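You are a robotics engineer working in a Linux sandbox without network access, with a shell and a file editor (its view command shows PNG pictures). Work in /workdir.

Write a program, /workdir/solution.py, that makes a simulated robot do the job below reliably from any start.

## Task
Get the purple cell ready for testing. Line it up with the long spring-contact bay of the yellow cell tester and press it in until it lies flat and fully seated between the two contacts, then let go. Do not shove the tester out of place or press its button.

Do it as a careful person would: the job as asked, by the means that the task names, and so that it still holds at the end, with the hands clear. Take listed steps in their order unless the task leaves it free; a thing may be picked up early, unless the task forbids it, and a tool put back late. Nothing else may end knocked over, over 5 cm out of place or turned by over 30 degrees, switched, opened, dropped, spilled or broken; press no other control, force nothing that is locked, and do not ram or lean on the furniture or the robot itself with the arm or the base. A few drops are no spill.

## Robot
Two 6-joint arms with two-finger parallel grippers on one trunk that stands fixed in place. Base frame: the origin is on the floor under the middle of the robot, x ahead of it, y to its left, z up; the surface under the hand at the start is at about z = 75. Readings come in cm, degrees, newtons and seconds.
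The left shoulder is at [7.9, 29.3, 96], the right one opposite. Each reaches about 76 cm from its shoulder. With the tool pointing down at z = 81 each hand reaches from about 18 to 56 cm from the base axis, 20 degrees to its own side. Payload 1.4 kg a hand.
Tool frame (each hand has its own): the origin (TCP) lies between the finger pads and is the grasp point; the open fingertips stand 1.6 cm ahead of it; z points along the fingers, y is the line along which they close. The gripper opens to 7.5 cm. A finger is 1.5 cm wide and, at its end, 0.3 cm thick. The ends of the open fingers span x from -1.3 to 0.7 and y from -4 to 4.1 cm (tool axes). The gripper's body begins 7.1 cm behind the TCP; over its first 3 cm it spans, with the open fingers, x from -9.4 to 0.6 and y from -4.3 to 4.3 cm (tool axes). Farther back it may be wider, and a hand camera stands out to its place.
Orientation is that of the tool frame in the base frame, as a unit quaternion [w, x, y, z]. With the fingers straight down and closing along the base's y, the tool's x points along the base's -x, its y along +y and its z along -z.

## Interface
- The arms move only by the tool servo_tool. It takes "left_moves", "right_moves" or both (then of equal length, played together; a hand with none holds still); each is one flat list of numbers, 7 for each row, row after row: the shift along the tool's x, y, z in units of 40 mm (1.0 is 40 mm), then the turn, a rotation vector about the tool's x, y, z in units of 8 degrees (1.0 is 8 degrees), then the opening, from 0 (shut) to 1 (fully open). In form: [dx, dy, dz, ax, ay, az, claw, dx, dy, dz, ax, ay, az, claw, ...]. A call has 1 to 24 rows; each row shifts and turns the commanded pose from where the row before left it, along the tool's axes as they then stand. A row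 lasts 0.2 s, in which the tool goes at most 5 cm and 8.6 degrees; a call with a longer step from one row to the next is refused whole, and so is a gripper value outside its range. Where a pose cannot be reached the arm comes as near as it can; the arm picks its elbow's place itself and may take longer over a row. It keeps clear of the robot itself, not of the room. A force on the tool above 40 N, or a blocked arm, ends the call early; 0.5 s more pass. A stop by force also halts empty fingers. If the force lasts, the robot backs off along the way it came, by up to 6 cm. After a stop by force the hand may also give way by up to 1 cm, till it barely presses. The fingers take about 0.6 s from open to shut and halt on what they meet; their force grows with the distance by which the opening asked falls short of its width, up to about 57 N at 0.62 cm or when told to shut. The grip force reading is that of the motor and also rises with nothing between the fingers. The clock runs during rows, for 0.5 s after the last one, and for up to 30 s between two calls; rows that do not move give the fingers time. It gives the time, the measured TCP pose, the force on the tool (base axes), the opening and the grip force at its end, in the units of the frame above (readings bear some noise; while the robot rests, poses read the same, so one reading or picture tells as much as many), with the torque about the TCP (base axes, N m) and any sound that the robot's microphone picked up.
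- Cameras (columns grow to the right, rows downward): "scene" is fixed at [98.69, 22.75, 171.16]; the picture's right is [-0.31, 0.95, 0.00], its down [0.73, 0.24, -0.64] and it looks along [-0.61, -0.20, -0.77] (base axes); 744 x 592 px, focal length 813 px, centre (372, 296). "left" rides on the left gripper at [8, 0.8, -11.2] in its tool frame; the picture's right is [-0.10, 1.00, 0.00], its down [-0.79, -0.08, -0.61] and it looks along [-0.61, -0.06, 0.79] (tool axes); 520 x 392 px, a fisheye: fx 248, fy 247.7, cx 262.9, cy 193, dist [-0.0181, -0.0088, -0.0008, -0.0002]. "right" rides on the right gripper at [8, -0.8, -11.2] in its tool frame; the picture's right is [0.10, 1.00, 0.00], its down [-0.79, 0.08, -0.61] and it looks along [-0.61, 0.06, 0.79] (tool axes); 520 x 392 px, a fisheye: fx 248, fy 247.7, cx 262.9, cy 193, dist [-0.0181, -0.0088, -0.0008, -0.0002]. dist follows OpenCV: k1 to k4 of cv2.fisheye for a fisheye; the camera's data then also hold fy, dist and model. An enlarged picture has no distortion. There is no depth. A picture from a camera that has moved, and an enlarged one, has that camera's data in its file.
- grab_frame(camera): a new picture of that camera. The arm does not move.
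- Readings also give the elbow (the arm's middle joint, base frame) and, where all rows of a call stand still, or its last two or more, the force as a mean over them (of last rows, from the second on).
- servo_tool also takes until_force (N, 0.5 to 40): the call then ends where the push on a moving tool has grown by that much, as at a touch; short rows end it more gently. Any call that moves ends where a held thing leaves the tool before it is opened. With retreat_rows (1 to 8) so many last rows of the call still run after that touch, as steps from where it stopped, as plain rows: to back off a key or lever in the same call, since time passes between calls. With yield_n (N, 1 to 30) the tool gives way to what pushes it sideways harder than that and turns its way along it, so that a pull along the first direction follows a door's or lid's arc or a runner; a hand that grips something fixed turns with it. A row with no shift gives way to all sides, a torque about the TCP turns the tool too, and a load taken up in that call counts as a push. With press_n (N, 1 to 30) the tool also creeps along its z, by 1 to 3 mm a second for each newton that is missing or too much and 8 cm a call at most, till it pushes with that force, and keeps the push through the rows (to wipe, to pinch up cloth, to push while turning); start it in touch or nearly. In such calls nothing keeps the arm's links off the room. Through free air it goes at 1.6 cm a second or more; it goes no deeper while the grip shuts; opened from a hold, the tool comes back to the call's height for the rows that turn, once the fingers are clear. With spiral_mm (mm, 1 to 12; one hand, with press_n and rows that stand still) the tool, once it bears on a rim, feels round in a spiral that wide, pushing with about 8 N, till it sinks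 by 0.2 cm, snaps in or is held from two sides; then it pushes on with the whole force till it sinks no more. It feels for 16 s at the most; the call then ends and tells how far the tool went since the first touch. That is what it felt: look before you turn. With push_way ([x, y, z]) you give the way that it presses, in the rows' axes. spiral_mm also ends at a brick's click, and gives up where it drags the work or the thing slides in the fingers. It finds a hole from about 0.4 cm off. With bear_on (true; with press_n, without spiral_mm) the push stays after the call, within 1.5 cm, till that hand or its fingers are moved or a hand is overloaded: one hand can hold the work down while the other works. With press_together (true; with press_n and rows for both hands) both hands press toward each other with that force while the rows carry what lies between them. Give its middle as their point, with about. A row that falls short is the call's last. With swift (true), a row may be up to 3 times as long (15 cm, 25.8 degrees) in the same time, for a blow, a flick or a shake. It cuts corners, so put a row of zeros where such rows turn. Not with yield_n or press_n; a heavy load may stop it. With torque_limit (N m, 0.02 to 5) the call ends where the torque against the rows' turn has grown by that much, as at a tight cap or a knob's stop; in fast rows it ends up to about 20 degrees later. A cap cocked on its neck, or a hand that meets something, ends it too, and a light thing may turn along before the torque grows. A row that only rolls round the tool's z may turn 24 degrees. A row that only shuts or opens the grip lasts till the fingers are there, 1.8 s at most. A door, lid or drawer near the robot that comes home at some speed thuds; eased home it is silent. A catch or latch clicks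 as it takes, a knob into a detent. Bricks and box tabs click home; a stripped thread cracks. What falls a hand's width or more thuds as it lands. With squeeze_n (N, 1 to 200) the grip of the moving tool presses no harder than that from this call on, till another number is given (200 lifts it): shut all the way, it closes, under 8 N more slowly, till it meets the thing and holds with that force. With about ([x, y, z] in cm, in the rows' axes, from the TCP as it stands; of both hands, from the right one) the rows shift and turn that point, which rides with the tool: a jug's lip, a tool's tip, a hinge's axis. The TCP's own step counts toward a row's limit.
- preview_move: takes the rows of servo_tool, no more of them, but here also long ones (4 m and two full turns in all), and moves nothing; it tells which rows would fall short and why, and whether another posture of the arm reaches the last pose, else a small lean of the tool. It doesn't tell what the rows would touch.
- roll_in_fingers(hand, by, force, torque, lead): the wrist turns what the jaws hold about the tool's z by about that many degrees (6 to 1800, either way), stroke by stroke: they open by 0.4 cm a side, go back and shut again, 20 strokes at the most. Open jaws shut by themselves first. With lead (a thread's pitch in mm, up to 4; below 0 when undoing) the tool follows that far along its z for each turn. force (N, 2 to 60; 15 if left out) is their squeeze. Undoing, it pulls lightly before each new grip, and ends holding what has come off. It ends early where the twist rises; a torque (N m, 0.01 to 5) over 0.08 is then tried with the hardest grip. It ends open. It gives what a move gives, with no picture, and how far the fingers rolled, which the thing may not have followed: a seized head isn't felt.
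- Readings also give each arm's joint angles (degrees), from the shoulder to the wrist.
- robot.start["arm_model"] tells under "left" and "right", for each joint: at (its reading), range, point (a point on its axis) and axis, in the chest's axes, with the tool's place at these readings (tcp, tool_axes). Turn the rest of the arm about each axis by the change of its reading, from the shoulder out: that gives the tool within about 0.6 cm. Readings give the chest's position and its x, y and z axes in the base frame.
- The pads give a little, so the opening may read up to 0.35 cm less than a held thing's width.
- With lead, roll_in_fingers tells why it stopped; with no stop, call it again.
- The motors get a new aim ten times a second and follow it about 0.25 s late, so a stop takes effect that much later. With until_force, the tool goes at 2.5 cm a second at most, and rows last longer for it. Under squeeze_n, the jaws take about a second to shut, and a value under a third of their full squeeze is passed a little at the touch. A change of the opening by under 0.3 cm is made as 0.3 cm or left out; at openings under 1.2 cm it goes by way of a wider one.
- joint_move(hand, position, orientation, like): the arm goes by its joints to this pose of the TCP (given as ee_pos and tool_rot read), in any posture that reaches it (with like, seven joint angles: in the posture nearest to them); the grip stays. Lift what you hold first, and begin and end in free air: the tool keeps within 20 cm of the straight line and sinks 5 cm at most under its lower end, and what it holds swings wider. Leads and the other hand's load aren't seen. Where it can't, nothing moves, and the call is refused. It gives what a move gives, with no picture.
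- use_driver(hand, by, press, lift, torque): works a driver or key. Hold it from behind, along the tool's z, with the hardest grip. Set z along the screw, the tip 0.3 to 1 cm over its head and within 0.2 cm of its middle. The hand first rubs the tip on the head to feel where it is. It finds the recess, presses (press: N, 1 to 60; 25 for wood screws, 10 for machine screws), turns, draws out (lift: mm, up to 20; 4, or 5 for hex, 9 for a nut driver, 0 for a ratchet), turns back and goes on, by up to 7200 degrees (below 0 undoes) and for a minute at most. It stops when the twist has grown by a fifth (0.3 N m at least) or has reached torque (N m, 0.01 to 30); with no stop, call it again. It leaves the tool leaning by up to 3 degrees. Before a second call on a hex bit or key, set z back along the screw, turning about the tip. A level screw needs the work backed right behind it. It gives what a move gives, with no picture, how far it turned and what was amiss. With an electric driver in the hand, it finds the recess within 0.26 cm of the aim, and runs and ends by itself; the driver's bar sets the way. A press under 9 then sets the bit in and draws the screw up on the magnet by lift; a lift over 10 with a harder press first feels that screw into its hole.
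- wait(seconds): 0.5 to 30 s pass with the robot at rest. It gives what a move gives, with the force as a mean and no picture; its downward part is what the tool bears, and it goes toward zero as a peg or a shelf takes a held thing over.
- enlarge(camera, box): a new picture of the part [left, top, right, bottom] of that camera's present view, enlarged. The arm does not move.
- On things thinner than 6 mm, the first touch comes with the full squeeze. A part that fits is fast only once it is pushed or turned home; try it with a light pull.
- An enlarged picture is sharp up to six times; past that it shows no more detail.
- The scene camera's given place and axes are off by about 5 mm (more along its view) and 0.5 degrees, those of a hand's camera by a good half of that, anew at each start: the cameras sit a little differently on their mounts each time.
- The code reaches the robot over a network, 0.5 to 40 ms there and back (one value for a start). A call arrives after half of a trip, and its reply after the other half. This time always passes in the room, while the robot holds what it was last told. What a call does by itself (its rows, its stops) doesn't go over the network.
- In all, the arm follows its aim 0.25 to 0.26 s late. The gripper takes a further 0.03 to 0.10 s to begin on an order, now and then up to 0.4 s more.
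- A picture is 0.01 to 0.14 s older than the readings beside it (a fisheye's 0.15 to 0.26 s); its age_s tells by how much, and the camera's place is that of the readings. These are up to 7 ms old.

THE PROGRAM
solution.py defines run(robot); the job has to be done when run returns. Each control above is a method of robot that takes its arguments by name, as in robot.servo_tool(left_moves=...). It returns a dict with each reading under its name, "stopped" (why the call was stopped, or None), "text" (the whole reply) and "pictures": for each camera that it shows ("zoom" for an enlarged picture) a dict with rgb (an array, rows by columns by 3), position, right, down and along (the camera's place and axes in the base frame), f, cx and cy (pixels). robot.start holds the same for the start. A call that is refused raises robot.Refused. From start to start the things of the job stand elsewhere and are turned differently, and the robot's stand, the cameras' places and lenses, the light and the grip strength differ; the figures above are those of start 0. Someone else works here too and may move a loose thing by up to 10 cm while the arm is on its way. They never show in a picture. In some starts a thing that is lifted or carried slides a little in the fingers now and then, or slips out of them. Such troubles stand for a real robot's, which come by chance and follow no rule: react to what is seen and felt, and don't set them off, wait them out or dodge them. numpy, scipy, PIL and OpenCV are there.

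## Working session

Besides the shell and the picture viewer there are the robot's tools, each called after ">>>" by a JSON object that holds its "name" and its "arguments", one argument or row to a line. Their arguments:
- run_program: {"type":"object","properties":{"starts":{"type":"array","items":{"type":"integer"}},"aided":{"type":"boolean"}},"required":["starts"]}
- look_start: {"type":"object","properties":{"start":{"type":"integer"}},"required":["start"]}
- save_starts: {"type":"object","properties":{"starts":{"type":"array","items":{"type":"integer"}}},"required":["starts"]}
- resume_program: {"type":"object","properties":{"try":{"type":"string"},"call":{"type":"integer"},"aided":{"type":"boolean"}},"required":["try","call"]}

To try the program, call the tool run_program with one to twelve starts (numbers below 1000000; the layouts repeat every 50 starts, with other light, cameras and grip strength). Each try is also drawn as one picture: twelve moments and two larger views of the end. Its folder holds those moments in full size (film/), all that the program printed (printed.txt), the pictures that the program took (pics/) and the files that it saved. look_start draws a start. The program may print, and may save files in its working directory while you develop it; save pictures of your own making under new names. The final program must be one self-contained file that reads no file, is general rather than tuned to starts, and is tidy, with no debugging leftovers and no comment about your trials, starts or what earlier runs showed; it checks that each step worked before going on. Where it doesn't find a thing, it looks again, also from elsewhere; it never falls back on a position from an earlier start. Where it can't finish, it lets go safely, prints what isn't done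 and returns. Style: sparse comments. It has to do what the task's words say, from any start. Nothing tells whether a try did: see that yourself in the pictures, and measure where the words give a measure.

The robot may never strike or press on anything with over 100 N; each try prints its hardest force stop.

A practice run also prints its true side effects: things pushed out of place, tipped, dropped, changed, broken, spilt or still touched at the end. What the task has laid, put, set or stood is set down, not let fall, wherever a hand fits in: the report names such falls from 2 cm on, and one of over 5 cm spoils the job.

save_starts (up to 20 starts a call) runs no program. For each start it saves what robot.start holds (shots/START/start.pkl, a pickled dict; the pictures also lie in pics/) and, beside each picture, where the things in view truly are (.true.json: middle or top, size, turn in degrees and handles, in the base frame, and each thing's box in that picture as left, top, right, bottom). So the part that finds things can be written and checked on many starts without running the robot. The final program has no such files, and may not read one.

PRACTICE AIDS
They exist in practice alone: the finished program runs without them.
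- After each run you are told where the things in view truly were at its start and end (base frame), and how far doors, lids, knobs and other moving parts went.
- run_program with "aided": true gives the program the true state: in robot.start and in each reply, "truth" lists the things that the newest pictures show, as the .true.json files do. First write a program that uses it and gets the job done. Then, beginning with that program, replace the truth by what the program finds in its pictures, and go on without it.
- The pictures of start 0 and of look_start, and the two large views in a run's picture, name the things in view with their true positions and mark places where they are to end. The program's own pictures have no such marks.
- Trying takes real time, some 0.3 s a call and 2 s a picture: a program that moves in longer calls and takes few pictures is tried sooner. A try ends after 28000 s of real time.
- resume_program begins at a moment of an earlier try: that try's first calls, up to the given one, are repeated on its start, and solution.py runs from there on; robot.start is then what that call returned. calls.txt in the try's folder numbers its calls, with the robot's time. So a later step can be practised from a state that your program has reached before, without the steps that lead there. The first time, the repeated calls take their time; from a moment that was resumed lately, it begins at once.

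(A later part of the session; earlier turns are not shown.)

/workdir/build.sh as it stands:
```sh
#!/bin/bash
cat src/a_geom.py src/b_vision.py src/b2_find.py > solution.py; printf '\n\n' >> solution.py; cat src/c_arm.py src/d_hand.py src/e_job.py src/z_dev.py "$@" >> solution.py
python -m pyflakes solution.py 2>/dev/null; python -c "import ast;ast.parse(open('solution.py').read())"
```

```bash
cd /workdir && cat src/b_vision.py src/b2_find.py
```

```text
# ---------------------------------------------------------------- pictures

class View:
    """A pinhole picture; place is the camera's pose in the base frame, as read."""

    def __init__(self, picture):
        self.rgb = np.ascontiguousarray(picture["rgb"], dtype=np.uint8)
        self.f, self.centre = picture["f"], np.array([picture["cx"], picture["cy"]]) - 0.5
        self.place = camera_pose(picture)
        self.smooth = balanced(cv2.GaussianBlur(self.rgb.astype(np.float32), (0, 0), 1.0))

    def pixels(self, points):
        return self.centre + self.f * points[..., :2] / points[..., 2:]

    def rays(self, pixels):
        return unit(np.concatenate([(pixels - self.centre) / self.f,
                                    np.ones(pixels.shape[:-1] + (1,))], -1))

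    def colours(self, pixels):
        pixels = pixels.astype(np.float32)
        return cv2.remap(self.smooth, pixels[..., 0], pixels[..., 1], cv2.INTER_LINEAR,
                         borderMode=cv2.BORDER_REPLICATE)

    def inside(self, pixels, margin=3):
        return np.all((pixels > margin) & (pixels < np.array(self.rgb.shape[1::-1]) - 1 - margin), -1)

    def on_level(self, pixels, height):
        rays = self.rays(pixels) @ self.place[:3, :3].T
        return self.place[:3, 3] + rays * ((height - self.place[2, 3]) / np.minimum(rays[..., 2:], -0.05))

    def edges(self, pixels, normals, weights, reach):
        """Offset and strength of the steepest rise in weighted colour along each normal."""
        steps = np.arange(-reach - 3, reach + 3.1, 0.5)
        line = pixels[:, None] + steps[:, None] * normals[:, None]
        side = np.stack([-normals[:, 1], normals[:, 0]], -1)[:, None]
        colours = sum(self.colours(line + k * side) for k in (-2, 0, 2)) / 3
        slope = 2 * gaussian_filter1d((colours * weights[:, None]).sum(-1), 1.5, axis=1, order=1)
        slope, steps = slope[:, 5:-5], steps[5:-5]
        peak = np.clip(slope.argmax(1), 1, len(steps) - 2)
        a, b, c = (slope[np.arange(len(peak)), peak + k] for k in (-1, 0, 1))
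        offset = steps[peak] + 0.5 * np.clip(0.5 * (a - c) / np.minimum(a - 2 * b + c, -1e-6), -1, 1)
        return offset, np.where((np.abs(offset) < reach) & self.inside(pixels), b, 0)


def camera_pose(picture):
    axes = np.column_stack([picture["right"], picture["down"], picture["along"]])
    return pose(Rotation.from_matrix(axes).as_matrix(), picture["position"])


def raw_pixels(picture, points):
    """Where points in a camera's own frame lie in its unenlarged picture."""
    across = np.maximum(np.hypot(points[:, 0], points[:, 1]), 1e-9)
    angle = np.arctan2(across, points[:, 2])
    if picture.get("model") == "fisheye":
        radius = angle * (1 + sum(k * angle ** (2 * i + 2) for i, k in enumerate(picture["dist"])))
    else:
        radius = np.tan(np.minimum(angle, 1.4))
    return [picture["cx"], picture["cy"]] + picture["f"] * points[:, :2] * (radius / across)[:, None]


def balanced(image):
    """The image without its colour cast, as judged from the dark greys of the table and the robot."""
    colours = image[::4, ::4].reshape(-1, 3)
    most, least = colours.max(1), colours.min(1)
    greys = colours[(most > 18) & (most < 130) & (least > 0.5 * most)]
    if len(greys) < 300:
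        return image
    return image / np.clip(np.median(greys / greys.mean(1, keepdims=True), 0), 0.75, 1.3)


def hue_sat_value(colours):
    hsv = cv2.cvtColor(colours.astype(np.float32), cv2.COLOR_RGB2HSV)
    return hsv[..., 0], hsv[..., 1], hsv[..., 2]


def is_purple(colours):
    h, s, v = hue_sat_value(colours)
    return (h > 247) & (h < 292) & (s > 0.3) & (s * v > 14)


def is_yellow(colours):
    h, s, v = hue_sat_value(colours)
    return (h > 30) & (h < 64) & (s > 0.48) & (v > 45)


def blobs(mask, join):
    """Pixel lists of the mask's patches, largest first; gaps up to join pixels are bridged."""
    mask = cv2.morphologyEx(mask.astype(np.uint8), cv2.MORPH_OPEN, np.ones((2, 2), np.uint8)) & mask
    size = int(join) | 1
    joined = cv2.dilate(mask, cv2.getStructuringElement(cv2.MORPH_ELLIPSE, (size, size)))
    count, labels = cv2.connectedComponents(joined)
    labels = labels * mask
    sizes = np.bincount(labels.ravel(), minlength=count)
    return [np.argwhere(labels == i)[:, ::-1].astype(float)
            for i in np.argsort(-sizes[1:])[:12] + 1 if sizes[i] >= 25]


# ---------------------------------------------------------------- the tester

def tester_edges(eye):
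    """Points on the tester's sharp edges, their directions, and the colour that rises to their left."""
    lines = []

    def box(x0, x1, y0, y1, z, weights, sides="brtl", spacing=0.12):
        corners = [(x0, y0, z), (x1, y0, z), (x1, y1, z), (x0, y1, z)]
        lines.extend((corners[i], corners[(i + 1) % 4], weights, spacing)
                     for i in range(4) if "brtl"[i] in sides)

    bright, black = (0.3, 0.4, 0.3), (-0.5, -0.5, 0)
    box(-2.4, 2.4, 4.0, 6.0, 1.26, bright)
    box(-2.6, 2.6, 3.8, 6.2, 1.22, black)
    box(-2.16, -0.72, 4.125, 5.125, 1.26, (0, -0.5, -0.5), "btl")
    box(-0.72, 0.72, 4.125, 5.125, 1.26, (0, 0, -1), "bt")
    box(0.72, 2.16, 4.125, 5.125, 1.26, (-0.6, 0, -0.4))
    box(-3.1, 0.1, 1.7, 3.0, 1.26, bright)
    box(-3.3, 0.3, 1.5, 3.2, 1.22, black)
    box(2.71, 3.19, -0.6, 0.6, POST, (1, -1, 0), spacing=0.05)
    box(-3.19, -2.71, -0.6, 0.6, POST, (-1, 0, 1), "bt", 0.05)
    box(-3.135, -2.765, -0.06, 0.06, POST, (0.5, 0.5, 0), spacing=0.04)
    box(2.765, 3.135, -0.06, 0.06, POST, (0, 0.5, 0.5), "lr", 0.04)
    box(2.89, 3.01, -0.185, 0.185, POST, (0, 0.5, 0.5), "bt", 0.04)
    for low, high in ((0.81, 1.04), (-1.04, -0.81)):
        box(-2.5, 2.5, low, high, DECK if eye[1] < low else RAIL, black, "b", 0.2)
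        box(-2.5, 2.5, low, high, DECK if eye[1] > high else RAIL, black, "t", 0.2)
    out = []
    for a, b, weights, spacing in lines:
        a, b = np.array(a), np.array(b)
        shares = np.linspace(0, 1, max(2, int(np.linalg.norm(b - a) / spacing)) + 2)[1:-1]
        out += [(a + s * (b - a), unit(b - a), weights) for s in shares]
    return [np.array(column, float) for column in zip(*out)]


def tester_plan(scale):
    """Top view of the tester, 9 cm square about (0, 2.5), as maps of yellow, pale, red and green."""
    plan = np.zeros((9 * scale, 9 * scale, 4), np.float32)
    for x0, x1, y0, y1, colour in (
            (-3.8, 3.8, -1.5, 3.7, 0), (-3, 3, 3.7, 6.6, 0), (-2.6, 2.6, 3.8, 6.2, None),
            (-2.4, 2.4, 4, 6, 1), (-2.16, -0.72, 4.1, 5.1, 2), (-0.72, 0.72, 4.1, 5.1, 0),
            (0.72, 2.16, 4.1, 5.1, 3), (-3.3, 0.3, 1.5, 3.2, None), (-3.1, 0.1, 1.7, 3, 1),
            (1.4, 2.6, 1.9, 3.1, None), (-3.2, 3.2, -1.05, 1.05, None), (-2.6, 2.6, -0.75, 0.75, 0)):
        patch = plan[round((7 - y1) * scale):round((7 - y0) * scale),
                     round((x0 + 4.5) * scale):round((x1 + 4.5) * scale)]
        patch[:] = 0 if colour is None else np.eye(4)[colour]
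    return plan - plan.mean((0, 1))


def match_tester(view, guess, angles, sizes, scale=10):
    """Rough pose of the tester in the camera's frame: the best match of its plan near a guess."""
    middle = np.array([0, 2.5, DECK])
    steps = (np.arange(15 * scale) + 0.5) / scale - 7.5
    x, y = np.meshgrid(steps, -steps)
    pixels = view.pixels(apply(guess, np.stack([x, y, 0 * x], -1) + middle))
    colours = view.colours(pixels) * view.inside(pixels, 0)[..., None]
    h, s, v = hue_sat_value(colours)
    yellow = is_yellow(colours)
    if yellow.sum() < 3 * scale ** 2:
        return None
    light = np.percentile(v[yellow], 60)
    maps = np.stack([yellow, (s < 0.3) & (v > 0.7 * light), ((h < 18) | (h > 340)) & (s > 0.4) & (v > 45),
                     (h > 105) & (h < 175) & (s > 0.33) & (v > 40)], -1).astype(np.float32)
    plan, best = tester_plan(scale), None
    half = (len(steps) - 1) / 2
    for angle in angles:
        for size in sizes:
            warp = cv2.getRotationMatrix2D((half, half), -angle, size)
            scores = cv2.matchTemplate(cv2.warpAffine(maps, warp, maps.shape[:2]), plan, cv2.TM_CCORR)
            _, score, _, corner = cv2.minMaxLoc(scores)
            if best is None or score > best[0]:
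                spot = cv2.invertAffineTransform(warp) @ [*(np.array(corner) + (len(plan) - 1) / 2), 1]
                best = score, angle, size, (spot - half) / scale
    _, angle, size, (dx, dy) = best
    R = guess[:3, :3] @ turn(np.radians(angle) * UP)
    return pose(R, size * apply(guess, middle + [dx, -dy, 0]) - R @ middle)


def fit_tester(view, guess, tilt_doubt):
    """Pose of the tester in the camera's frame from its edges, and how many of them agree."""
    T, per_cm = guess, view.f / guess[2, 3]
    for reach in (0.3, 0.2, 0.12, 0.06, 0.04, 0.03):
        reach = max(2.5, reach * per_cm)
        points, directions, weights = tester_edges(inverse(T)[:3, 3])
        pixels = view.pixels(apply(T, points))
        along = unit(view.pixels(apply(T, points + 0.01 * directions)) - pixels)
        normals = np.stack([along[:, 1], -along[:, 0]], -1)
        offset, strength = view.edges(pixels, normals, weights, reach)
        good = strength > max(3.0, 0.15 * np.percentile(strength, 90))
        if good.sum() < 30:
            return T, 0
        points, normals, found = points[good], normals[good], (pixels + offset[:, None] * normals)[good]
        scale = max(0.5, reach / 6)

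        def misses(x):
            trial = T @ pose(turn(x[3:]), x[:3])
            off = ((view.pixels(apply(trial, points)) - found) * normals).sum(1)
            return np.r_[softened(off, scale), scale * (guess[:3, 2] @ trial[:3, :2]) / np.radians(tilt_doubt)]

        fit = least_squares(misses, np.zeros(6), method="lm", x_scale=[1, 1, 1, 0.2, 0.2, 0.2], max_nfev=150)
        T = T @ pose(turn(fit.x[3:]), fit.x[:3])
    return T, int((np.abs(fit.fun[:-2]) < 0.65).sum())


def softened(misses, scale):
    """Residuals whose squares add up to a Cauchy loss."""
    return np.sign(misses) * scale * np.sqrt(np.log1p((misses / scale) ** 2))


# ---------------------------------------------------------------- the cell

class Rod:
    """The middle of the cell's purple body and the direction of its axis."""

    def __init__(self, middle, axis):
        self.middle, self.axis = np.asarray(middle, float), unit(np.asarray(axis, float))

    def seen_from(self, T):
        return Rod(apply(T, self.middle), T[:3, :3] @ self.axis)

    def toward(self, direction):
        return Rod(self.middle, self.axis if self.axis @ direction >= 0 else -self.axis)

    def across(self):
        """Unit vectors across the axis: toward the frame's origin, and to the side."""
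        near = unit(self.axis * (self.middle @ self.axis) - self.middle)
        return near, np.cross(self.axis, near)

    def changed(self, x):
        near, side = self.across()
        return Rod(self.middle + x[:3], self.axis + x[3] * near + x[4] * side)


def cell_outline(rod, faces=True):
    """Points and normals round the outline of a cell given in the camera's frame, with or without its end faces."""
    near, side = rod.across()
    limb = np.arccos(min(0.9, CELL_R / max(-(rod.middle @ near), 1e-6)))
    inner_half, inner_r = CELL_HALF - CELL_ROUND, CELL_R - CELL_ROUND
    points, normals = [], []
    for sign in (-1, 1):
        normal = np.cos(limb) * near + sign * np.sin(limb) * side
        points.append(rod.middle + np.outer(np.linspace(-2.25, 2.25, 46), rod.axis) + CELL_R * normal)
        normals.append(np.tile(normal, (46, 1)))
        end, out = rod.middle + sign * inner_half * rod.axis, sign * rod.axis
        beyond = faces and end @ out < 0
        angles = np.linspace(limb, 2 * np.pi - limb, 32) if beyond else np.linspace(-limb, limb, 32)
        radial = np.outer(np.cos(angles[1:-1]), near) + np.outer(np.sin(angles[1:-1]), side)
        rim = end + inner_r * radial
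        height = np.abs((rim * radial).sum(1, keepdims=True) + CELL_ROUND)
        normal = unit(radial * np.maximum(-end @ out if beyond else end @ out, 0.3 * height) + height * out)
        points.append(rim + CELL_ROUND * normal)
        normals.append(normal)
    return np.vstack(points), np.vstack(normals)


def fit_hull(view, patch, rod, prior):
    """The cell in the camera's frame, roughly, from the hull of its purple patch."""
    angles = np.linspace(0, 2 * np.pi, 72, endpoint=False)
    directions = np.array([np.cos(angles), np.sin(angles)])
    hull = cv2.convexHull(patch.astype(np.float32))[:, 0]
    extent, whole = (hull @ directions).max(0), view.inside(hull[(hull @ directions).argmax(0)], 1)
    per_cm = view.f / rod.middle[2]
    for scale in (0.5 * per_cm, 0.06 * per_cm):
        def misses(x):
            trial = rod.changed(x)
            off = (view.pixels(cell_outline(trial)[0]) @ directions).max(0) - extent
            return np.r_[softened(off * whole, scale), 0.3 * max(scale, 0.25 * per_cm) * prior(trial)]

        rod = rod.changed(least_squares(misses, np.zeros(5), method="lm", max_nfev=200).x)
    return rod


def fit_edges(view, rod, prior, faces, reaches):
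    """The cell in the camera's frame from its edges, and the share of its outline that agrees."""
    per_cm = view.f / rod.middle[2]
    for reach in reaches:
        reach = max(2.5, reach * per_cm)
        points, outward = cell_outline(rod, faces)
        pixels = view.pixels(points)
        normals = unit(view.pixels(points - 0.01 * outward) - pixels)
        offset, strength = view.edges(pixels, normals, np.tile([0.2, -1, 0.8], (len(pixels), 1)), reach)
        found = pixels + offset[:, None] * normals
        good = (strength > 1.5) & is_purple(view.colours((found + 3.5 * normals)[None]))[0]
        if good.sum() < 20:
            return rod, 0.0
        scale = max(0.7, reach / 6)

        def misses(x):
            trial = rod.changed(x)
            off = ((view.pixels(cell_outline(trial, faces)[0]) - found) * normals).sum(1)
            return np.r_[softened(off * good, scale), 1.5 * scale * prior(trial)]

        fit = least_squares(misses, np.zeros(5), method="lm", max_nfev=200)
        rod = rod.changed(fit.x)
    agreeing = (good & (np.abs(fit.fun[:len(good)]) < 1.0)).reshape(2, -1)
    return rod, float(agreeing.mean() - 0.15 * (agreeing[:, 46:].sum(1) < 5).sum())


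def fit_cell(view, patch, guess, side, doubts, faces=True):
    """The cell in the base frame and the share of its outline that agrees.

    The doubts of the guess are those of its place lengthwise, to the side and upward, and of its
    direction to the side and upward.
    """
    frame = np.array([guess.axis, side, np.cross(guess.axis, side)]) @ view.place[:3, :3]
    first = guess.seen_from(inverse(view.place))

    def prior(rod):
        return np.r_[frame @ (rod.middle - first.middle), frame[1:] @ rod.axis] / doubts

    fits = [fit_edges(view, fit_hull(view, patch, first, prior), prior, faces, (0.14, 0.08, 0.05, 0.04)),
            fit_edges(view, first, prior, faces, (0.3, 0.14, 0.08, 0.05, 0.04))]
    fits = [(rod, share * (np.abs(prior(rod)).max() < 4)) for rod, share in fits]
    rod, share = max(fits, key=lambda fit: fit[1] - 0.003 * np.sum(prior(fit[0]) ** 2))
    return rod.seen_from(view.place).toward(guess.axis), share


def lying_cells(view, height):
    """Purple patches of about a cell's size, each with the rod it would be at that height."""
    per_cm = view.f / np.linalg.norm(view.on_level(np.array(view.rgb.shape[1::-1]) / 2, height) - view.place[:3, 3])
    found = []
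    for patch in blobs(is_purple(view.smooth), max(3, 0.25 * per_cm)):
        spots = view.on_level(cv2.convexHull(patch.astype(np.float32))[:, 0], height)
        box = cv2.minAreaRect(spots[:, :2].astype(np.float32))
        corners = cv2.boxPoints(box)
        axis = max(corners[1] - corners[0], corners[2] - corners[1], key=np.linalg.norm)
        filled = len(patch) / max(cv2.contourArea(cv2.convexHull(patch.astype(np.float32))), 1)
        if 3.2 < max(box[1]) < 8 and 0.8 < min(box[1]) < 3.2 and filled > 0.45:
            found.append((patch, Rod([*box[0], height], [*axis, 0])))
    return found




def find_tester(view, guess, turns):
    """The tester's pose in the base frame, looked for near a guess and within so many degrees of its turn."""
    T = inverse(view.place) @ guess
    if turns > 12:
        T = match_tester(view, T, range(-turns, turns, 10), (0.92, 1, 1.08), scale=5)
    if T is not None:
        T = match_tester(view, T, range(-9, 10, 3), (0.94, 1, 1.06))
    if T is None:
        return None
    T, agreeing = fit_tester(view, T, 5)
    log('  tester n', agreeing)
    return view.place @ T if agreeing > 280 and (view.place @ T)[2, 2] > 0.97 else None


def yellow_spots(view):
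    """Guesses at the tester's pose, one for each large yellow patch."""
    spots = [view.on_level(patch.mean(0), TABLE + DECK) for patch in blobs(is_yellow(view.smooth), 9)[:4]]
    return [pose(p=spot - [0, 2.5, DECK]) for spot in spots]


def loose_cell(view, height):
    """The cell in the base frame, lying about level at about this height, or None."""
    for patch, guess in lying_cells(view, height):
        if view.inside(patch, 2).all():
            rod, share = fit_cell(view, patch, guess, np.cross(UP, guess.axis), (9, 9, 3, 1, 0.1))
            log('  loose share', round(share, 2))
            if share > 0.45:
                return rod
    return None


def expected_cell(view, guess, side, doubts, faces=True):
    """The cell in the base frame near a good guess, and the share of it seen; shade may split its patch."""
    rod = guess.seen_from(inverse(view.place))
    per_cm = view.f / rod.middle[2]
    line = view.pixels(rod.middle + np.outer(np.linspace(-2.2, 2.2, 12), rod.axis))
    patches = [patch for patch in blobs(is_purple(view.smooth), 0.2 * per_cm)
               if len(patch) > 0.08 * per_cm ** 2 and np.linalg.norm(line - patch.mean(0), axis=1).min() < 2 * per_cm]
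    if sum(map(len, patches)) < 1.2 * per_cm ** 2:
        return guess, 0.0
    return fit_cell(view, np.vstack(patches), guess, unit(side - guess.axis * (side @ guess.axis)), doubts, faces)


def plus_ahead(view, rod):
    """Above zero if the axis points to the plus end, which has a groove and toward which the print runs."""
    seen = rod.seen_from(inverse(view.place))
    along, angles = np.arange(-2.6, 2.601, 0.02), np.radians(np.arange(-60, 61, 3))
    ring = CELL_R * np.column_stack([np.cos(angles), np.sin(angles)]) @ seen.across()
    skin = view.colours(view.pixels(seen.middle + ring[:, None] + along[:, None] * seen.axis))
    light = np.log(skin.mean(-1) + 5)
    ripple = np.median(np.abs(gaussian_filter1d(light, 1, axis=1) - gaussian_filter1d(light, 3, axis=1)), 0)
    ahead, behind = (ripple[np.abs(along - end) < 0.11].mean() + 0.001 for end in (2.14, -2.14))

    pale = skin[..., 1] / (skin[..., 2] + 10)
    ink = np.clip(pale - np.percentile(pale[:, np.abs(along) < 2.2], 30, axis=1, keepdims=True), 0, 0.3)
    ink = (ink - cv2.morphologyEx(ink, cv2.MORPH_OPEN, np.ones((1, 17))))[:, np.abs(along) < 2.05]
    ink = np.pad(cv2.blur(ink, (9, 3)), ((20, 20), (0, 0))).astype(np.float32)
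    span = along[np.abs(along) < 1.91]
    words = np.zeros((33, len(span)), np.float32)
    for row, first, last in ((4, -1.58, -0.02), (4, 0.35, 1.08), (4, 1.27, 1.65), (18, -1.1, -0.22), (18, -0.05, 1.1)):
        words[row:row + 11, (span > first) & (span < last)] = 1
    words = (words - words.mean()) / np.linalg.norm(words - words.mean()) / (np.linalg.norm(ink) + 1)
    forth, back = (cv2.matchTemplate(ink, pattern.astype(np.float32), cv2.TM_CCORR).max()
                   for pattern in (words, words[::-1, ::-1]))
    POL(view, rod, np.log(ahead / behind), 6 * (forth - back))
    return np.log(ahead / behind) + 6 * (forth - back)


def bare_places(view, cell):
    """Places on the bare table round the cell, with room for the fingers; near and roomy ones first."""
    steps = np.arange(-100, 101) / 4
    x, y = np.meshgrid(steps, steps)
    grid = cell.middle * [1, 1, 0] + np.stack([x, y, TABLE + 0 * x], -1)
    pixels = view.pixels(apply(inverse(view.place), grid))
    colours = view.colours(pixels)
    light = cv2.GaussianBlur(np.log(colours + 25), (0, 0), 0.8)
    rough = np.hypot(*np.gradient(light, axis=(0, 1))).max(-1) > 0.1
    own = cv2.dilate((is_purple(colours) & (np.hypot(x, y) < 9)).astype(np.uint8), np.ones((11, 11))) > 0
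    room = cv2.distanceTransform((~rough & view.inside(pixels) | own).astype(np.uint8), cv2.DIST_L2, 5) / 4
    labels = cv2.connectedComponents((room > 1.5).astype(np.uint8))[1]
    home = np.bincount(labels[(abs(x) <= 4) & (abs(y) <= 4)], minlength=2)[1:].argmax() + 1
    fit = (labels == home) & (room > 3.5) & (x % 2 == 0) & (y % 2 == 0)
    return grid[fit][np.argsort((np.hypot(x, y) - 4 * np.minimum(room, 7))[fit])] + CELL_R * UP
```

```bash
cd /workdir && ./build.sh
```

```text
(no output)
```

>>> {"name": "run_program", "arguments": {
  "starts": [101,117,123,127,136,135,107,108],
  "aided": true
}}

```text
start 101: the program ran to its end; ended at 177 s after 134 calls; force stops 0; side effects: none; picture: runs/036_start101/film.png
truly, at the start (base frame, cm): lithium cell middle [44.5, -8.1, 75.7], turned 131.0 degrees; tester bay top [59.5, 4.2, 76.2], turned 45.0 degrees; right pad reverse key middle [49.0, -25.7, 77.5], slid to -0.0 (shut 0.0, open 0.2); lithium cell middle [50.0, -22.1, 75.9], turned -129.0 degrees; right pad outer key middle [49.2, -27.5, 77.5], slid to -0.0 (shut 0.0, open 0.2); right pad inner key middle [50.8, -25.6, 77.5], slid to -0.0 (shut 0.0, open 0.2); remote control lid middle [51.7, -23.4, 77.0], turned to -0.0 degrees (shut 0.0, open 125.0); left pad reverse key middle [53.2, -20.5, 77.5], slid to -0.0 (shut 0.0, open 0.2); left pad inner key middle [53.3, -22.4, 77.5], slid to -0.0 (shut 0.0, open 0.2); right pad forward key middle [51.1, -27.5, 77.5], slid to -0.0 (shut 0.0, open 0.2); remote control middle [51.7, -23.5, 76.0], turned -129.0 degrees; cell tester middle [57.6, 6.0, 76.2], turned 45.0 degrees; left pad outer key middle [55.2, -20.4, 77.5], slid to -0.0 (shut 0.0, open 0.2); test button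 middle [59.1, 7.4, 76.5], slid to -0.0 (shut 0.0, open 0.2); left pad forward key middle [55.2, -22.3, 77.5], slid to -0.0 (shut 0.0, open 0.2); near gear motor flag middle [47.5, -32.7, 75.5], turned to 0.0 degrees (shut 0.0, open 360.0)
truly, at the end (base frame, cm): lithium cell middle [59.5, 4.3, 76.9], turned 45.0 degrees; tester bay top [59.5, 4.3, 76.2], turned 45.0 degrees; test button middle [59.1, 7.4, 76.5], slid to -0.0 (shut 0.0, open 0.2); cell tester middle [57.6, 6.1, 76.2], turned 45.0 degrees; craft stick middle [68.9, -7.4, 75.1], turned -132.0 degrees; craft stick middle [71.3, -6.0, 75.1], turned -125.0 degrees; craft stick middle [74.7, -1.7, 75.1], turned -127.0 degrees; craft stick middle [73.8, -4.6, 75.1], turned -132.0 degrees; lithium cell middle [32.6, -41.8, 76.1], turned -134.0 degrees; spare motor middle [23.0, -45.6, 75.8], turned -75.0 degrees; cell tray middle [34.3, -43.5, 75.7], turned -135.0 degrees; left pad outer key middle [55.2, -20.4, 77.5], slid to -0.0 (shut 0.0, open 0.2); solder coil middle [24.8, -51.6, 75.4], turned -135.0 degrees; left pad reverse key middle [53.2, -20.5, 77.5], slid to -0.0 (shut 0.0, open 0.2); left pad forward key middle [55.2, -22.3, 77.5], slid to -0.0 (shut 0.0, open 0.2); spare motor middle [16.3, -53.0, 75.8], turned -155.0 degrees
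truly, parts that move: right pad reverse key slides from 0 (shut) to 2 (open) mm: -0 at the start, -0 to -0 on the way, -0 at the end; right pad outer key slides from 0 (shut) to 2 (open) mm: -0 at the start, -0 to -0 on the way, -0 at the end; right pad inner key slides from 0 (shut) to 2 (open) mm: -0 at the start, -0 to -0 on the way, -0 at the end; remote control lid turns from 0 (shut) to 125 (open) degrees: -0 at the start, -0 to -0 on the way, -0 at the end; left pad reverse key slides from 0 (shut) to 2 (open) mm: -0 at the start, -0 to -0 on the way, -0 at the end; left pad inner key slides from 0 (shut) to 2 (open) mm: -0 at the start, -0 to -0 on the way, -0 at the end; right pad forward key slides from 0 (shut) to 2 (open) mm: -0 at the start, -0 to -0 on the way, -0 at the end; left pad outer key slides from 0 (shut) to 2 (open) mm: -0 at the start, -0 to -0 on the way, -0 at the end
The cell is seated in the tester.
TRUE [0.  0.  1.9] yaw 45.0 bay [59.5, 4.3] 45.0 top 76.2

start 117: the program ran to its end; ended at 59 s after 105 calls; force stops 0; side effects: none; picture: runs/036_start117/film.png
truly, at the start (base frame, cm): lithium cell middle [48.6, -9.1, 75.7], turned 96.0 degrees; tester bay top [59.5, 4.2, 76.2], turned 45.0 degrees; right pad reverse key middle [49.0, -25.7, 77.5], slid to -0.0 (shut 0.0, open 0.2); lithium cell middle [50.0, -22.1, 75.9], turned -129.0 degrees; remote control lid middle [51.6, -23.4, 77.0], turned to -0.0 degrees (shut 0.0, open 125.0); left pad reverse key middle [53.2, -20.6, 77.5], slid to -0.0 (shut 0.0, open 0.2); left pad inner key middle [53.3, -22.4, 77.5], slid to -0.0 (shut 0.0, open 0.2); right pad forward key middle [51.1, -27.5, 77.5], slid to -0.0 (shut 0.0, open 0.2); remote control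 middle [51.7, -23.5, 76.0], turned -129.0 degrees; left pad outer key middle [55.2, -20.4, 77.5], slid to -0.0 (shut 0.0, open 0.2); left pad forward key middle [55.2, -22.3, 77.5], slid to -0.0 (shut 0.0, open 0.2); near small motor middle [50.5, -31.7, 75.8], turned 53.0 degrees; lithium cell middle [32.6, -41.8, 76.1], turned -134.0 degrees; near gear motor middle [49.6, -33.5, 75.5], turned 71.0 degrees; cell tray middle [34.3, -43.5, 75.7], turned -135.0 degrees; cell tester middle [57.6, 6.0, 76.2], turned 45.0 degrees
truly, at the end (base frame, cm): lithium cell middle [48.6, -9.1, 75.7], turned 96.0 degrees; tester bay top [59.5, 4.2, 76.2], turned 45.0 degrees; lithium cell middle [32.6, -41.8, 76.1], turned -134.0 degrees; spare motor middle [22.9, -45.6, 75.8], turned -75.0 degrees; cell tray middle [34.3, -43.5, 75.7], turned -135.0 degrees; solder coil middle [24.7, -51.6, 75.4], turned -135.0 degrees; spare motor middle [16.2, -53.0, 75.8], turned -155.0 degrees; brass tip cleaner middle [32.5, -55.9, 76.1], turned -135.0 degrees; right pad reverse key middle [49.0, -25.7, 77.5], slid to -0.0 (shut 0.0, open 0.2); near gear motor middle [49.6, -33.5, 75.5], turned 71.0 degrees; near small motor middle [50.5, -31.7, 75.8], turned 53.0 degrees; right pad forward key middle [51.1, -27.5, 77.5], slid to -0.0 (shut 0.0, open 0.2); wire snippet middle [15.9, -59.0, 75.1], turned -10.0 degrees; wire snippet middle [10.7, -56.6, 75.1], turned -165.0 degrees; lithium cell middle [50.0, -22.1, 75.9], turned -129.0 degrees; remote control lid middle [51.6, -23.4, 77.0], turned to -0.0 degrees (shut 0.0, open 125.0)
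truly, parts that move: right pad reverse key slides from 0 (shut) to 2 (open) mm: -0 at the start, -0 to -0 on the way, -0 at the end; remote control lid turns from 0 (shut) to 125 (open) degrees: -0 at the start, -0 to -0 on the way, -0 at the end; left pad reverse key slides from 0 (shut) to 2 (open) mm: -0 at the start, -0 to -0 on the way, -0 at the end; left pad inner key slides from 0 (shut) to 2 (open) mm: -0 at the start, -0 to -0 on the way, -0 at the end; right pad forward key slides from 0 (shut) to 2 (open) mm: -0 at the start, -0 to -0 on the way, -0 at the end; left pad outer key slides from 0 (shut) to 2 (open) mm: -0 at the start, -0 to -0 on the way, -0 at the end; left pad forward key slides from 0 (shut) to 2 (open) mm: -0 at the start, -0 to -0 on the way, -0 at the end; test button slides from 0 (shut) to 2 (open) mm: -0 at the start, -0 to -0 on the way, -0 at the end
Not done: the cell is not seated, because no hand can bring the cell to the bay.
TRUE [-17.11  -1.7    0.7 ] yaw 96.0 bay [59.5, 4.2] 45.0 top 76.2

start 123: the program ran to its end; ended at 144 s after 116 calls; force stops 0; side effects: none; picture: runs/036_start123/film.png
truly, at the start (base frame, cm): lithium cell middle [43.8, -13.6, 75.7], turned -124.0 degrees; tester bay top [59.5, 4.2, 76.2], turned 45.0 degrees; right pad reverse key middle [49.0, -25.7, 77.5], slid to -0.0 (shut 0.0, open 0.2); right pad outer key middle [49.2, -27.5, 77.5], slid to -0.0 (shut 0.0, open 0.2); lithium cell middle [50.0, -22.1, 75.9], turned -129.0 degrees; right pad inner key middle [50.8, -25.7, 77.5], slid to -0.0 (shut 0.0, open 0.2); remote control lid middle [51.6, -23.4, 77.0], turned to -0.0 degrees (shut 0.0, open 125.0); right pad forward key middle [51.1, -27.5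, 77.5], slid to -0.0 (shut 0.0, open 0.2); left pad reverse key middle [53.2, -20.6, 77.5], slid to -0.0 (shut 0.0, open 0.2); left pad inner key middle [53.3, -22.4, 77.5], slid to -0.0 (shut 0.0, open 0.2); remote control middle [51.7, -23.5, 76.0], turned -129.0 degrees; left pad outer key middle [55.2, -20.4, 77.5], slid to -0.0 (shut 0.0, open 0.2); lithium cell middle [32.6, -41.8, 76.1], turned -134.0 degrees; left pad forward key middle [55.2, -22.3, 77.5], slid to -0.0 (shut 0.0, open 0.2); near small motor middle [50.5, -31.7, 75.8], turned 53.0 degrees; near gear motor middle [49.6, -33.5, 75.5], turned 71.0 degrees
truly, at the end (base frame, cm): lithium cell middle [59.5, 4.1, 76.9], turned 45.0 degrees; tester bay top [59.5, 4.1, 76.2], turned 45.0 degrees; test button middle [59.1, 7.3, 76.5], slid to -0.0 (shut 0.0, open 0.2); cell tester middle [57.6, 6.0, 76.2], turned 45.0 degrees; craft stick offcut middle [72.6, 5.4, 75.1], turned -35.0 degrees; craft stick middle [68.9, -7.4, 75.1], turned -132.0 degrees; craft stick middle [71.3, -6.0, 75.1], turned -125.0 degrees; craft stick middle [74.7, -1.7, 75.1], turned -127.0 degrees; craft stick middle [73.8, -4.6, 75.1], turned -132.0 degrees; lithium cell middle [32.6, -41.8, 76.1], turned -134.0 degrees; spare motor middle [22.9, -45.6, 75.8], turned -75.0 degrees; cell tray middle [34.3, -43.5, 75.7], turned -135.0 degrees; solder coil middle [24.7, -51.6, 75.4], turned -135.0 degrees; left pad outer key middle [55.2, -20.4, 77.5], slid to -0.0 (shut 0.0, open 0.2); left pad reverse key middle [53.2, -20.6, 77.5], slid to -0.0 (shut 0.0, open 0.2); cardboard plate middle [84.1, 6.4, 75.1], turned -131.0 degrees
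truly, parts that move: right pad reverse key slides from 0 (shut) to 2 (open) mm: -0 at the start, -0 to -0 on the way, -0 at the end; right pad outer key slides from 0 (shut) to 2 (open) mm: -0 at the start, -0 to -0 on the way, -0 at the end; right pad inner key slides from 0 (shut) to 2 (open) mm: -0 at the start, -0 to -0 on the way, -0 at the end; remote control lid turns from 0 (shut) to 125 (open) degrees: -0 at the start, -0 to -0 on the way, -0 at the end; right pad forward key slides from 0 (shut) to 2 (open) mm: -0 at the start, -0 to -0 on the way, -0 at the end; left pad reverse key slides from 0 (shut) to 2 (open) mm: -0 at the start, -0 to -0 on the way, -0 at the end; left pad inner key slides from 0 (shut) to 2 (open) mm: -0 at the start, -0 to -0 on the way, -0 at the end; left pad outer key slides from 0 (shut) to 2 (open) mm: -0 at the start, -0 to -0 on the way, -0 at the end
The cell is seated in the tester.
TRUE [0.  0.  1.9] yaw 45.0 bay [59.5, 4.1] 45.0 top 76.2

start 127: the program ran to its end; ended at 189 s after 175 calls; force stops 0; side effects: none; picture: runs/036_start127/film.png
truly, at the start (base frame, cm): lithium cell middle [41.6, -14.8, 75.7], turned 146.0 degrees; tester bay top [55.9, 0.6, 76.2], turned 45.0 degrees; cell tester middle [54.1, 2.5, 76.2], turned 45.0 degrees; test button middle [55.6, 3.8, 76.5], slid to -0.0 (shut 0.0, open 0.2); right pad reverse key middle [45.5, -29.2, 77.5], slid to -0.0 (shut 0.0, open 0.2); lithium cell middle [46.5, -25.7, 75.9], turned -129.0 degrees; right pad outer key middle [45.7, -31.1, 77.5], slid to -0.0 (shut 0.0, open 0.2); left pad reverse key middle [49.7, -24.1, 77.5], slid to -0.0 (shut 0.0, open 0.2); right pad inner key middle [47.3, -29.2, 77.5], slid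 to -0.0 (shut 0.0, open 0.2); remote control lid middle [48.1, -26.9, 77.0], turned to -0.0 degrees (shut 0.0, open 125.0); left pad inner key middle [49.7, -26.0, 77.5], slid to -0.0 (shut 0.0, open 0.2); right pad forward key middle [47.6, -31.0, 77.5], slid to -0.0 (shut 0.0, open 0.2); remote control middle [48.2, -27.1, 76.0], turned -129.0 degrees; left pad outer key middle [51.6, -23.9, 77.5], slid to -0.0 (shut 0.0, open 0.2); left pad forward key middle [51.7, -25.8, 77.5], slid to -0.0 (shut 0.0, open 0.2); near gear motor flag middle [43.9, -36.3, 75.5], turned to 0.0 degrees (shut 0.0, open 360.0)
truly, at the end (base frame, cm): lithium cell middle [55.9, 0.6, 76.9], turned 45.0 degrees; tester bay top [55.9, 0.6, 76.2], turned 45.0 degrees; test button middle [55.6, 3.8, 76.5], slid to -0.0 (shut 0.0, open 0.2); cell tester middle [54.1, 2.4, 76.2], turned 45.0 degrees; craft stick offcut middle [69.1, 1.9, 75.1], turned -35.0 degrees; craft stick middle [65.4, -11.0, 75.1], turned -132.0 degrees; craft stick middle [67.8, -9.5, 75.1], turned -125.0 degrees; craft stick middle [71.1, -5.2, 75.1], turned -127.0 degrees; craft stick middle [70.2, -8.1, 75.1], turned -132.0 degrees; lithium cell middle [29.0, -45.3, 76.1], turned -134.0 degrees; cell tray middle [30.8, -47.0, 75.7], turned -135.0 degrees; spare motor middle [19.4, -49.2, 75.8], turned -75.0 degrees; left pad outer key middle [51.6, -23.9, 77.5], slid to -0.0 (shut 0.0, open 0.2); left pad reverse key middle [49.7, -24.1, 77.5], slid to -0.0 (shut 0.0, open 0.2); craft stick offcut middle [78.5, -8.5, 75.1], turned -95.0 degrees; cardboard plate middle [80.6, 2.8, 75.1], turned -131.0 degrees
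truly, parts that move: test button slides from 0 (shut) to 2 (open) mm: -0 at the start, -0 to -0 on the way, -0 at the end; right pad reverse key slides from 0 (shut) to 2 (open) mm: -0 at the start, -0 to -0 on the way, -0 at the end; right pad outer key slides from 0 (shut) to 2 (open) mm: -0 at the start, -0 to -0 on the way, -0 at the end; left pad reverse key slides from 0 (shut) to 2 (open) mm: -0 at the start, -0 to -0 on the way, -0 at the end; right pad inner key slides from 0 (shut) to 2 (open) mm: -0 at the start, -0 to -0 on the way, -0 at the end; remote control lid turns from 0 (shut) to 125 (open) degrees: -0 at the start, -0 to -0 on the way, -0 at the end; left pad inner key slides from 0 (shut) to 2 (open) mm: -0 at the start, -0 to -0 on the way, -0 at the end; right pad forward key slides from 0 (shut) to 2 (open) mm: -0 at the start, -0 to -0 on the way, -0 at the end
The cell is seated in the tester.
TRUE [0.  0.  1.9] yaw 45.0 bay [55.9, 0.6] 45.0 top 76.2

start 136: the program ran to its end; ended at 146 s after 118 calls; force stops 0; side effects: none; picture: runs/036_start136/film.png
truly, at the start (base frame, cm): lithium cell middle [43.8, -13.2, 75.7], turned -38.0 degrees; tester bay top [55.9, 0.6, 76.2], turned 45.0 degrees; right pad reverse key middle [45.5, -29.2, 77.5], slid to -0.0 (shut 0.0, open 0.2); right pad outer key middle [45.7, -31.1, 77.5], slid to -0.0 (shut 0.0, open 0.2); right pad inner key middle [47.3, -29.2, 77.5], slid to -0.0 (shut 0.0, open 0.2); remote control lid middle [48.1, -26.9, 77.0], turned to -0.0 degrees (shut 0.0, open 125.0); lithium cell middle [46.5, -25.7, 75.9], turned -129.0 degrees; right pad forward key middle [47.6, -31.0, 77.5], slid to -0.0 (shut 0.0, open 0.2); left pad reverse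 key middle [49.7, -24.1, 77.5], slid to -0.0 (shut 0.0, open 0.2); left pad inner key middle [49.7, -26.0, 77.5], slid to -0.0 (shut 0.0, open 0.2); remote control middle [48.2, -27.1, 76.0], turned -129.0 degrees; left pad outer key middle [51.6, -23.9, 77.5], slid to -0.0 (shut 0.0, open 0.2); left pad forward key middle [51.7, -25.8, 77.5], slid to -0.0 (shut 0.0, open 0.2); near gear motor flag middle [43.9, -36.3, 75.5], turned to 0.0 degrees (shut 0.0, open 360.0); near small motor flag middle [46.6, -34.9, 75.8], turned to -0.0 degrees (shut 0.0, open 360.0); near small motor middle [47.0, -35.2, 75.8], turned 53.0 degrees
truly, at the end (base frame, cm): lithium cell middle [56.1, 0.4, 76.9], turned 44.0 degrees; tester bay top [56.1, 0.4, 76.2], turned 44.0 degrees; test button middle [55.8, 3.6, 76.5], slid to -0.0 (shut 0.0, open 0.2); cell tester middle [54.3, 2.3, 76.2], turned 44.0 degrees; craft stick middle [65.4, -11.0, 75.1], turned -132.0 degrees; craft stick middle [67.8, -9.5, 75.1], turned -125.0 degrees; craft stick middle [71.1, -5.2, 75.1], turned -127.0 degrees; craft stick middle [70.2, -8.1, 75.1], turned -132.0 degrees; lithium cell middle [29.0, -45.3, 76.1], turned -134.0 degrees; cell tray middle [30.8, -47.0, 75.7], turned -135.0 degrees; spare motor middle [19.4, -49.2, 75.8], turned -75.0 degrees; left pad outer key middle [51.6, -23.9, 77.5], slid to -0.0 (shut 0.0, open 0.2); left pad reverse key middle [49.7, -24.1, 77.5], slid to -0.0 (shut 0.0, open 0.2); right pad outer key middle [45.7, -31.1, 77.5], slid to -0.0 (shut 0.0, open 0.2); near gear motor flag middle [43.9, -36.3, 75.5], turned to 0.0 degrees (shut 0.0, open 360.0); right pad reverse key middle [45.5, -29.2, 77.5], slid to -0.0 (shut 0.0, open 0.2)
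truly, parts that move: right pad reverse key slides from 0 (shut) to 2 (open) mm: -0 at the start, -0 to -0 on the way, -0 at the end; right pad outer key slides from 0 (shut) to 2 (open) mm: -0 at the start, -0 to -0 on the way, -0 at the end; right pad inner key slides from 0 (shut) to 2 (open) mm: -0 at the start, -0 to -0 on the way, -0 at the end; remote control lid turns from 0 (shut) to 125 (open) degrees: -0 at the start, -0 to -0 on the way, -0 at the end; right pad forward key slides from 0 (shut) to 2 (open) mm: -0 at the start, -0 to -0 on the way, -0 at the end; left pad reverse key slides from 0 (shut) to 2 (open) mm: -0 at the start, -0 to -0 on the way, -0 at the end; left pad inner key slides from 0 (shut) to 2 (open) mm: -0 at the start, -0 to -0 on the way, -0 at the end; left pad outer key slides from 0 (shut) to 2 (open) mm: -0 at the start, -0 to -0 on the way, -0 at the end
The cell is seated in the tester.
TRUE [0.  0.  1.9] yaw 44.0 bay [56.1, 0.4] 44.0 top 76.2

start 135: the program ran to its end; ended at 71 s after 61 calls; force stops 0; side effects: none; picture: runs/036_start135/film.png
truly, at the start (base frame, cm): lithium cell middle [41.4, -5.2, 75.7], turned 53.0 degrees; tester bay top [55.9, 7.7, 76.2], turned 45.0 degrees; right pad reverse key middle [45.5, -22.1, 77.5], slid to -0.0 (shut 0.0, open 0.2); right pad outer key middle [45.7, -24.0, 77.5], slid to -0.0 (shut 0.0, open 0.2); lithium cell middle [46.5, -18.6, 75.9], turned -129.0 degrees; right pad inner key middle [47.3, -22.1, 77.5], slid to -0.0 (shut 0.0, open 0.2); left pad reverse key middle [49.7, -17.0, 77.5], slid to -0.0 (shut 0.0, open 0.2); remote control lid middle [48.1, -19.8, 77.0], turned to -0.0 degrees (shut 0.0, open 125.0); left pad inner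 key middle [49.7, -18.9, 77.5], slid to -0.0 (shut 0.0, open 0.2); right pad forward key middle [47.6, -24.0, 77.5], slid to -0.0 (shut 0.0, open 0.2); remote control middle [48.2, -20.0, 76.0], turned -129.0 degrees; left pad outer key middle [51.6, -16.8, 77.5], slid to -0.0 (shut 0.0, open 0.2); left pad forward key middle [51.7, -18.7, 77.5], slid to -0.0 (shut 0.0, open 0.2); near gear motor flag middle [43.9, -29.2, 75.5], turned to 0.0 degrees (shut 0.0, open 360.0); near small motor flag middle [46.6, -27.8, 75.8], turned to -0.0 degrees (shut 0.0, open 360.0); near small motor middle [47.0, -28.1, 75.8], turned 53.0 degrees
truly, at the end (base frame, cm): lithium cell middle [55.9, 7.7, 76.9], turned 45.0 degrees; tester bay top [55.9, 7.7, 76.2], turned 45.0 degrees; test button middle [55.6, 10.9, 76.5], slid to -0.0 (shut 0.0, open 0.2); cell tester middle [54.1, 9.5, 76.2], turned 45.0 degrees; craft stick middle [65.4, -3.9, 75.1], turned -132.0 degrees; craft stick middle [67.8, -2.5, 75.1], turned -125.0 degrees; lithium cell middle [29.0, -38.2, 76.1], turned -134.0 degrees; craft stick middle [71.1, 1.9, 75.1], turned -127.0 degrees; craft stick middle [70.2, -1.0, 75.1], turned -132.0 degrees; cell tray middle [30.8, -39.9, 75.7], turned -135.0 degrees; spare motor middle [19.4, -42.1, 75.8], turned -75.0 degrees; solder coil middle [21.2, -48.1, 75.4], turned -135.0 degrees; left pad outer key middle [51.6, -16.8, 77.5], slid to -0.0 (shut 0.0, open 0.2); left pad reverse key middle [49.7, -17.0, 77.5], slid to -0.0 (shut 0.0, open 0.2); brass tip cleaner middle [29.0, -52.3, 76.1], turned -135.0 degrees; spare motor middle [12.7, -49.5, 75.8], turned -155.0 degrees
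truly, parts that move: right pad reverse key slides from 0 (shut) to 2 (open) mm: -0 at the start, -0 to -0 on the way, -0 at the end; right pad outer key slides from 0 (shut) to 2 (open) mm: -0 at the start, -0 to -0 on the way, -0 at the end; right pad inner key slides from 0 (shut) to 2 (open) mm: -0 at the start, -0 to -0 on the way, -0 at the end; left pad reverse key slides from 0 (shut) to 2 (open) mm: -0 at the start, -0 to -0 on the way, -0 at the end; remote control lid turns from 0 (shut) to 125 (open) degrees: -0 at the start, -0 to -0 on the way, -0 at the end; left pad inner key slides from 0 (shut) to 2 (open) mm: -0 at the start, -0 to -0 on the way, -0 at the end; right pad forward key slides from 0 (shut) to 2 (open) mm: -0 at the start, -0 to -0 on the way, -0 at the end; left pad outer key slides from 0 (shut) to 2 (open) mm: -0 at the start, -0 to -0 on the way, -0 at the end
The cell is seated in the tester.
TRUE [0.  0.  1.9] yaw 45.0 bay [55.9, 7.7] 45.0 top 76.2

start 107: the program ran to its end; ended at 106 s after 91 calls; force stops 0; side effects: none; picture: runs/036_start107/film.png
truly, at the start (base frame, cm): lithium cell middle [41.3, -5.1, 75.7], turned 136.0 degrees; tester bay top [52.4, 4.2, 76.2], turned 45.0 degrees; cell tester middle [50.6, 6.0, 76.2], turned 45.0 degrees; left pad reverse key middle [46.1, -20.6, 77.5], slid to -0.0 (shut 0.0, open 0.2); test button middle [52.0, 7.4, 76.5], slid to -0.0 (shut 0.0, open 0.2); right pad reverse key middle [41.9, -25.7, 77.5], slid to -0.0 (shut 0.0, open 0.2); lithium cell middle [43.0, -22.1, 75.9], turned -129.0 degrees; remote control lid middle [44.6, -23.4, 77.0], turned to -0.0 degrees (shut 0.0, open 125.0); left pad inner key middle [46.2, -22.4, 77.5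], slid to -0.0 (shut 0.0, open 0.2); right pad inner key middle [43.8, -25.7, 77.5], slid to -0.0 (shut 0.0, open 0.2); left pad outer key middle [48.1, -20.4, 77.5], slid to -0.0 (shut 0.0, open 0.2); right pad outer key middle [42.1, -27.5, 77.5], slid to -0.0 (shut 0.0, open 0.2); left pad forward key middle [48.2, -22.3, 77.5], slid to -0.0 (shut 0.0, open 0.2); remote control middle [44.6, -23.5, 76.0], turned -129.0 degrees; right pad forward key middle [44.0, -27.5, 77.5], slid to -0.0 (shut 0.0, open 0.2); near small motor middle [43.4, -31.7, 75.8], turned 53.0 degrees
truly, at the end (base frame, cm): lithium cell middle [52.4, 4.2, 76.9], turned 45.0 degrees; tester bay top [52.4, 4.2, 76.2], turned 45.0 degrees; test button middle [52.0, 7.4, 76.5], slid to -0.0 (shut 0.0, open 0.2); cell tester middle [50.5, 6.0, 76.2], turned 45.0 degrees; craft stick offcut middle [65.5, 5.4, 75.1], turned -35.0 degrees; craft stick middle [61.9, -7.4, 75.1], turned -132.0 degrees; craft stick middle [64.3, -6.0, 75.1], turned -125.0 degrees; craft stick middle [67.6, -1.7, 75.1], turned -127.0 degrees; lithium cell middle [25.5, -41.8, 76.1], turned -134.0 degrees; craft stick middle [66.7, -4.6, 75.1], turned -132.0 degrees; cell tray middle [27.2, -43.5, 75.7], turned -135.0 degrees; spare motor middle [15.9, -45.6, 75.8], turned -75.0 degrees; right pad outer key middle [42.1, -27.5, 77.5], slid to -0.0 (shut 0.0, open 0.2); right pad reverse key middle [41.9, -25.7, 77.5], slid to -0.0 (shut 0.0, open 0.2); near gear motor middle [42.5, -33.5, 75.5], turned 71.0 degrees; left pad outer key middle [48.1, -20.4, 77.5], slid to -0.0 (shut 0.0, open 0.2)
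truly, parts that move: left pad reverse key slides from 0 (shut) to 2 (open) mm: -0 at the start, -0 to -0 on the way, -0 at the end; test button slides from 0 (shut) to 2 (open) mm: -0 at the start, -0 to -0 on the way, -0 at the end; right pad reverse key slides from 0 (shut) to 2 (open) mm: -0 at the start, -0 to -0 on the way, -0 at the end; remote control lid turns from 0 (shut) to 125 (open) degrees: -0 at the start, -0 to -0 on the way, -0 at the end; left pad inner key slides from 0 (shut) to 2 (open) mm: -0 at the start, -0 to -0 on the way, -0 at the end; right pad inner key slides from 0 (shut) to 2 (open) mm: -0 at the start, -0 to -0 on the way, -0 at the end; left pad outer key slides from 0 (shut) to 2 (open) mm: -0 at the start, -0 to -0 on the way, -0 at the end; right pad outer key slides from 0 (shut) to 2 (open) mm: -0 at the start, -0 to -0 on the way, -0 at the end
The cell is seated in the tester.
TRUE [0.  0.  1.9] yaw 45.0 bay [52.4, 4.2] 45.0 top 76.2

start 108: the program ran to its end; ended at 74 s after 64 calls; force stops 0; side effects: none; picture: runs/036_start108/film.png
truly, at the start (base frame, cm): lithium cell middle [41.7, -9.3, 75.7], turned 62.0 degrees; tester bay top [55.9, 0.6, 76.2], turned 45.0 degrees; right pad reverse key middle [45.5, -29.2, 77.5], slid to -0.0 (shut 0.0, open 0.2); lithium cell middle [46.5, -25.7, 75.9], turned -129.0 degrees; left pad reverse key middle [49.7, -24.1, 77.5], slid to -0.0 (shut 0.0, open 0.2); right pad outer key middle [45.7, -31.1, 77.5], slid to -0.0 (shut 0.0, open 0.2); remote control lid middle [48.1, -26.9, 77.0], turned to -0.0 degrees (shut 0.0, open 125.0); right pad inner key middle [47.3, -29.2, 77.5], slid to -0.0 (shut 0.0, open 0.2); left pad inner key middle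 [49.7, -25.9, 77.5], slid to -0.0 (shut 0.0, open 0.2); right pad forward key middle [47.6, -31.0, 77.5], slid to -0.0 (shut 0.0, open 0.2); left pad outer key middle [51.6, -23.9, 77.5], slid to -0.0 (shut 0.0, open 0.2); remote control middle [48.2, -27.1, 76.0], turned -129.0 degrees; left pad forward key middle [51.7, -25.8, 77.5], slid to -0.0 (shut 0.0, open 0.2); near gear motor flag middle [43.9, -36.2, 75.5], turned to 0.0 degrees (shut 0.0, open 360.0); near small motor flag middle [46.6, -34.9, 75.8], turned to -0.0 degrees (shut 0.0, open 360.0); near small motor middle [47.0, -35.2, 75.8], turned 53.0 degrees
truly, at the end (base frame, cm): lithium cell middle [55.7, 0.8, 76.9], turned 44.0 degrees; tester bay top [55.7, 0.8, 76.2], turned 45.0 degrees; test button middle [55.4, 4.0, 76.5], slid to -0.0 (shut 0.0, open 0.2); cell tester middle [53.9, 2.6, 76.2], turned 45.0 degrees; craft stick middle [71.1, -5.2, 75.1], turned -127.0 degrees; craft stick middle [70.2, -8.1, 75.1], turned -132.0 degrees; lithium cell middle [29.0, -45.3, 76.1], turned -134.0 degrees; cell tray middle [30.8, -47.0, 75.7], turned -135.0 degrees; spare motor middle [19.4, -49.2, 75.8], turned -75.0 degrees; left pad outer key middle [51.6, -23.9, 77.5], slid to -0.0 (shut 0.0, open 0.2); left pad reverse key middle [49.7, -24.1, 77.5], slid to -0.0 (shut 0.0, open 0.2); right pad outer key middle [45.7, -31.1, 77.5], slid to -0.0 (shut 0.0, open 0.2); right pad reverse key middle [45.5, -29.2, 77.5], slid to -0.0 (shut 0.0, open 0.2); near gear motor flag middle [43.9, -36.2, 75.5], turned to 0.0 degrees (shut 0.0, open 360.0); left pad forward key middle [51.7, -25.8, 77.5], slid to -0.0 (shut 0.0, open 0.2); left pad inner key middle [49.7, -25.9, 77.5], slid to -0.0 (shut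 0.0, open 0.2)
truly, parts that move: right pad reverse key slides from 0 (shut) to 2 (open) mm: -0 at the start, -0 to -0 on the way, -0 at the end; left pad reverse key slides from 0 (shut) to 2 (open) mm: -0 at the start, -0 to -0 on the way, -0 at the end; right pad outer key slides from 0 (shut) to 2 (open) mm: -0 at the start, -0 to -0 on the way, -0 at the end; remote control lid turns from 0 (shut) to 125 (open) degrees: -0 at the start, -0 to -0 on the way, -0 at the end; right pad inner key slides from 0 (shut) to 2 (open) mm: -0 at the start, -0 to -0 on the way, -0 at the end; left pad inner key slides from 0 (shut) to 2 (open) mm: -0 at the start, -0 to -0 on the way, -0 at the end; right pad forward key slides from 0 (shut) to 2 (open) mm: -0 at the start, -0 to -0 on the way, -0 at the end; left pad outer key slides from 0 (shut) to 2 (open) mm: -0 at the start, -0 to -0 on the way, -0 at the end
The cell is seated in the tester.
TRUE [0.  0.  1.9] yaw 44.0 bay [55.7, 0.8] 45.0 top 76.2
```

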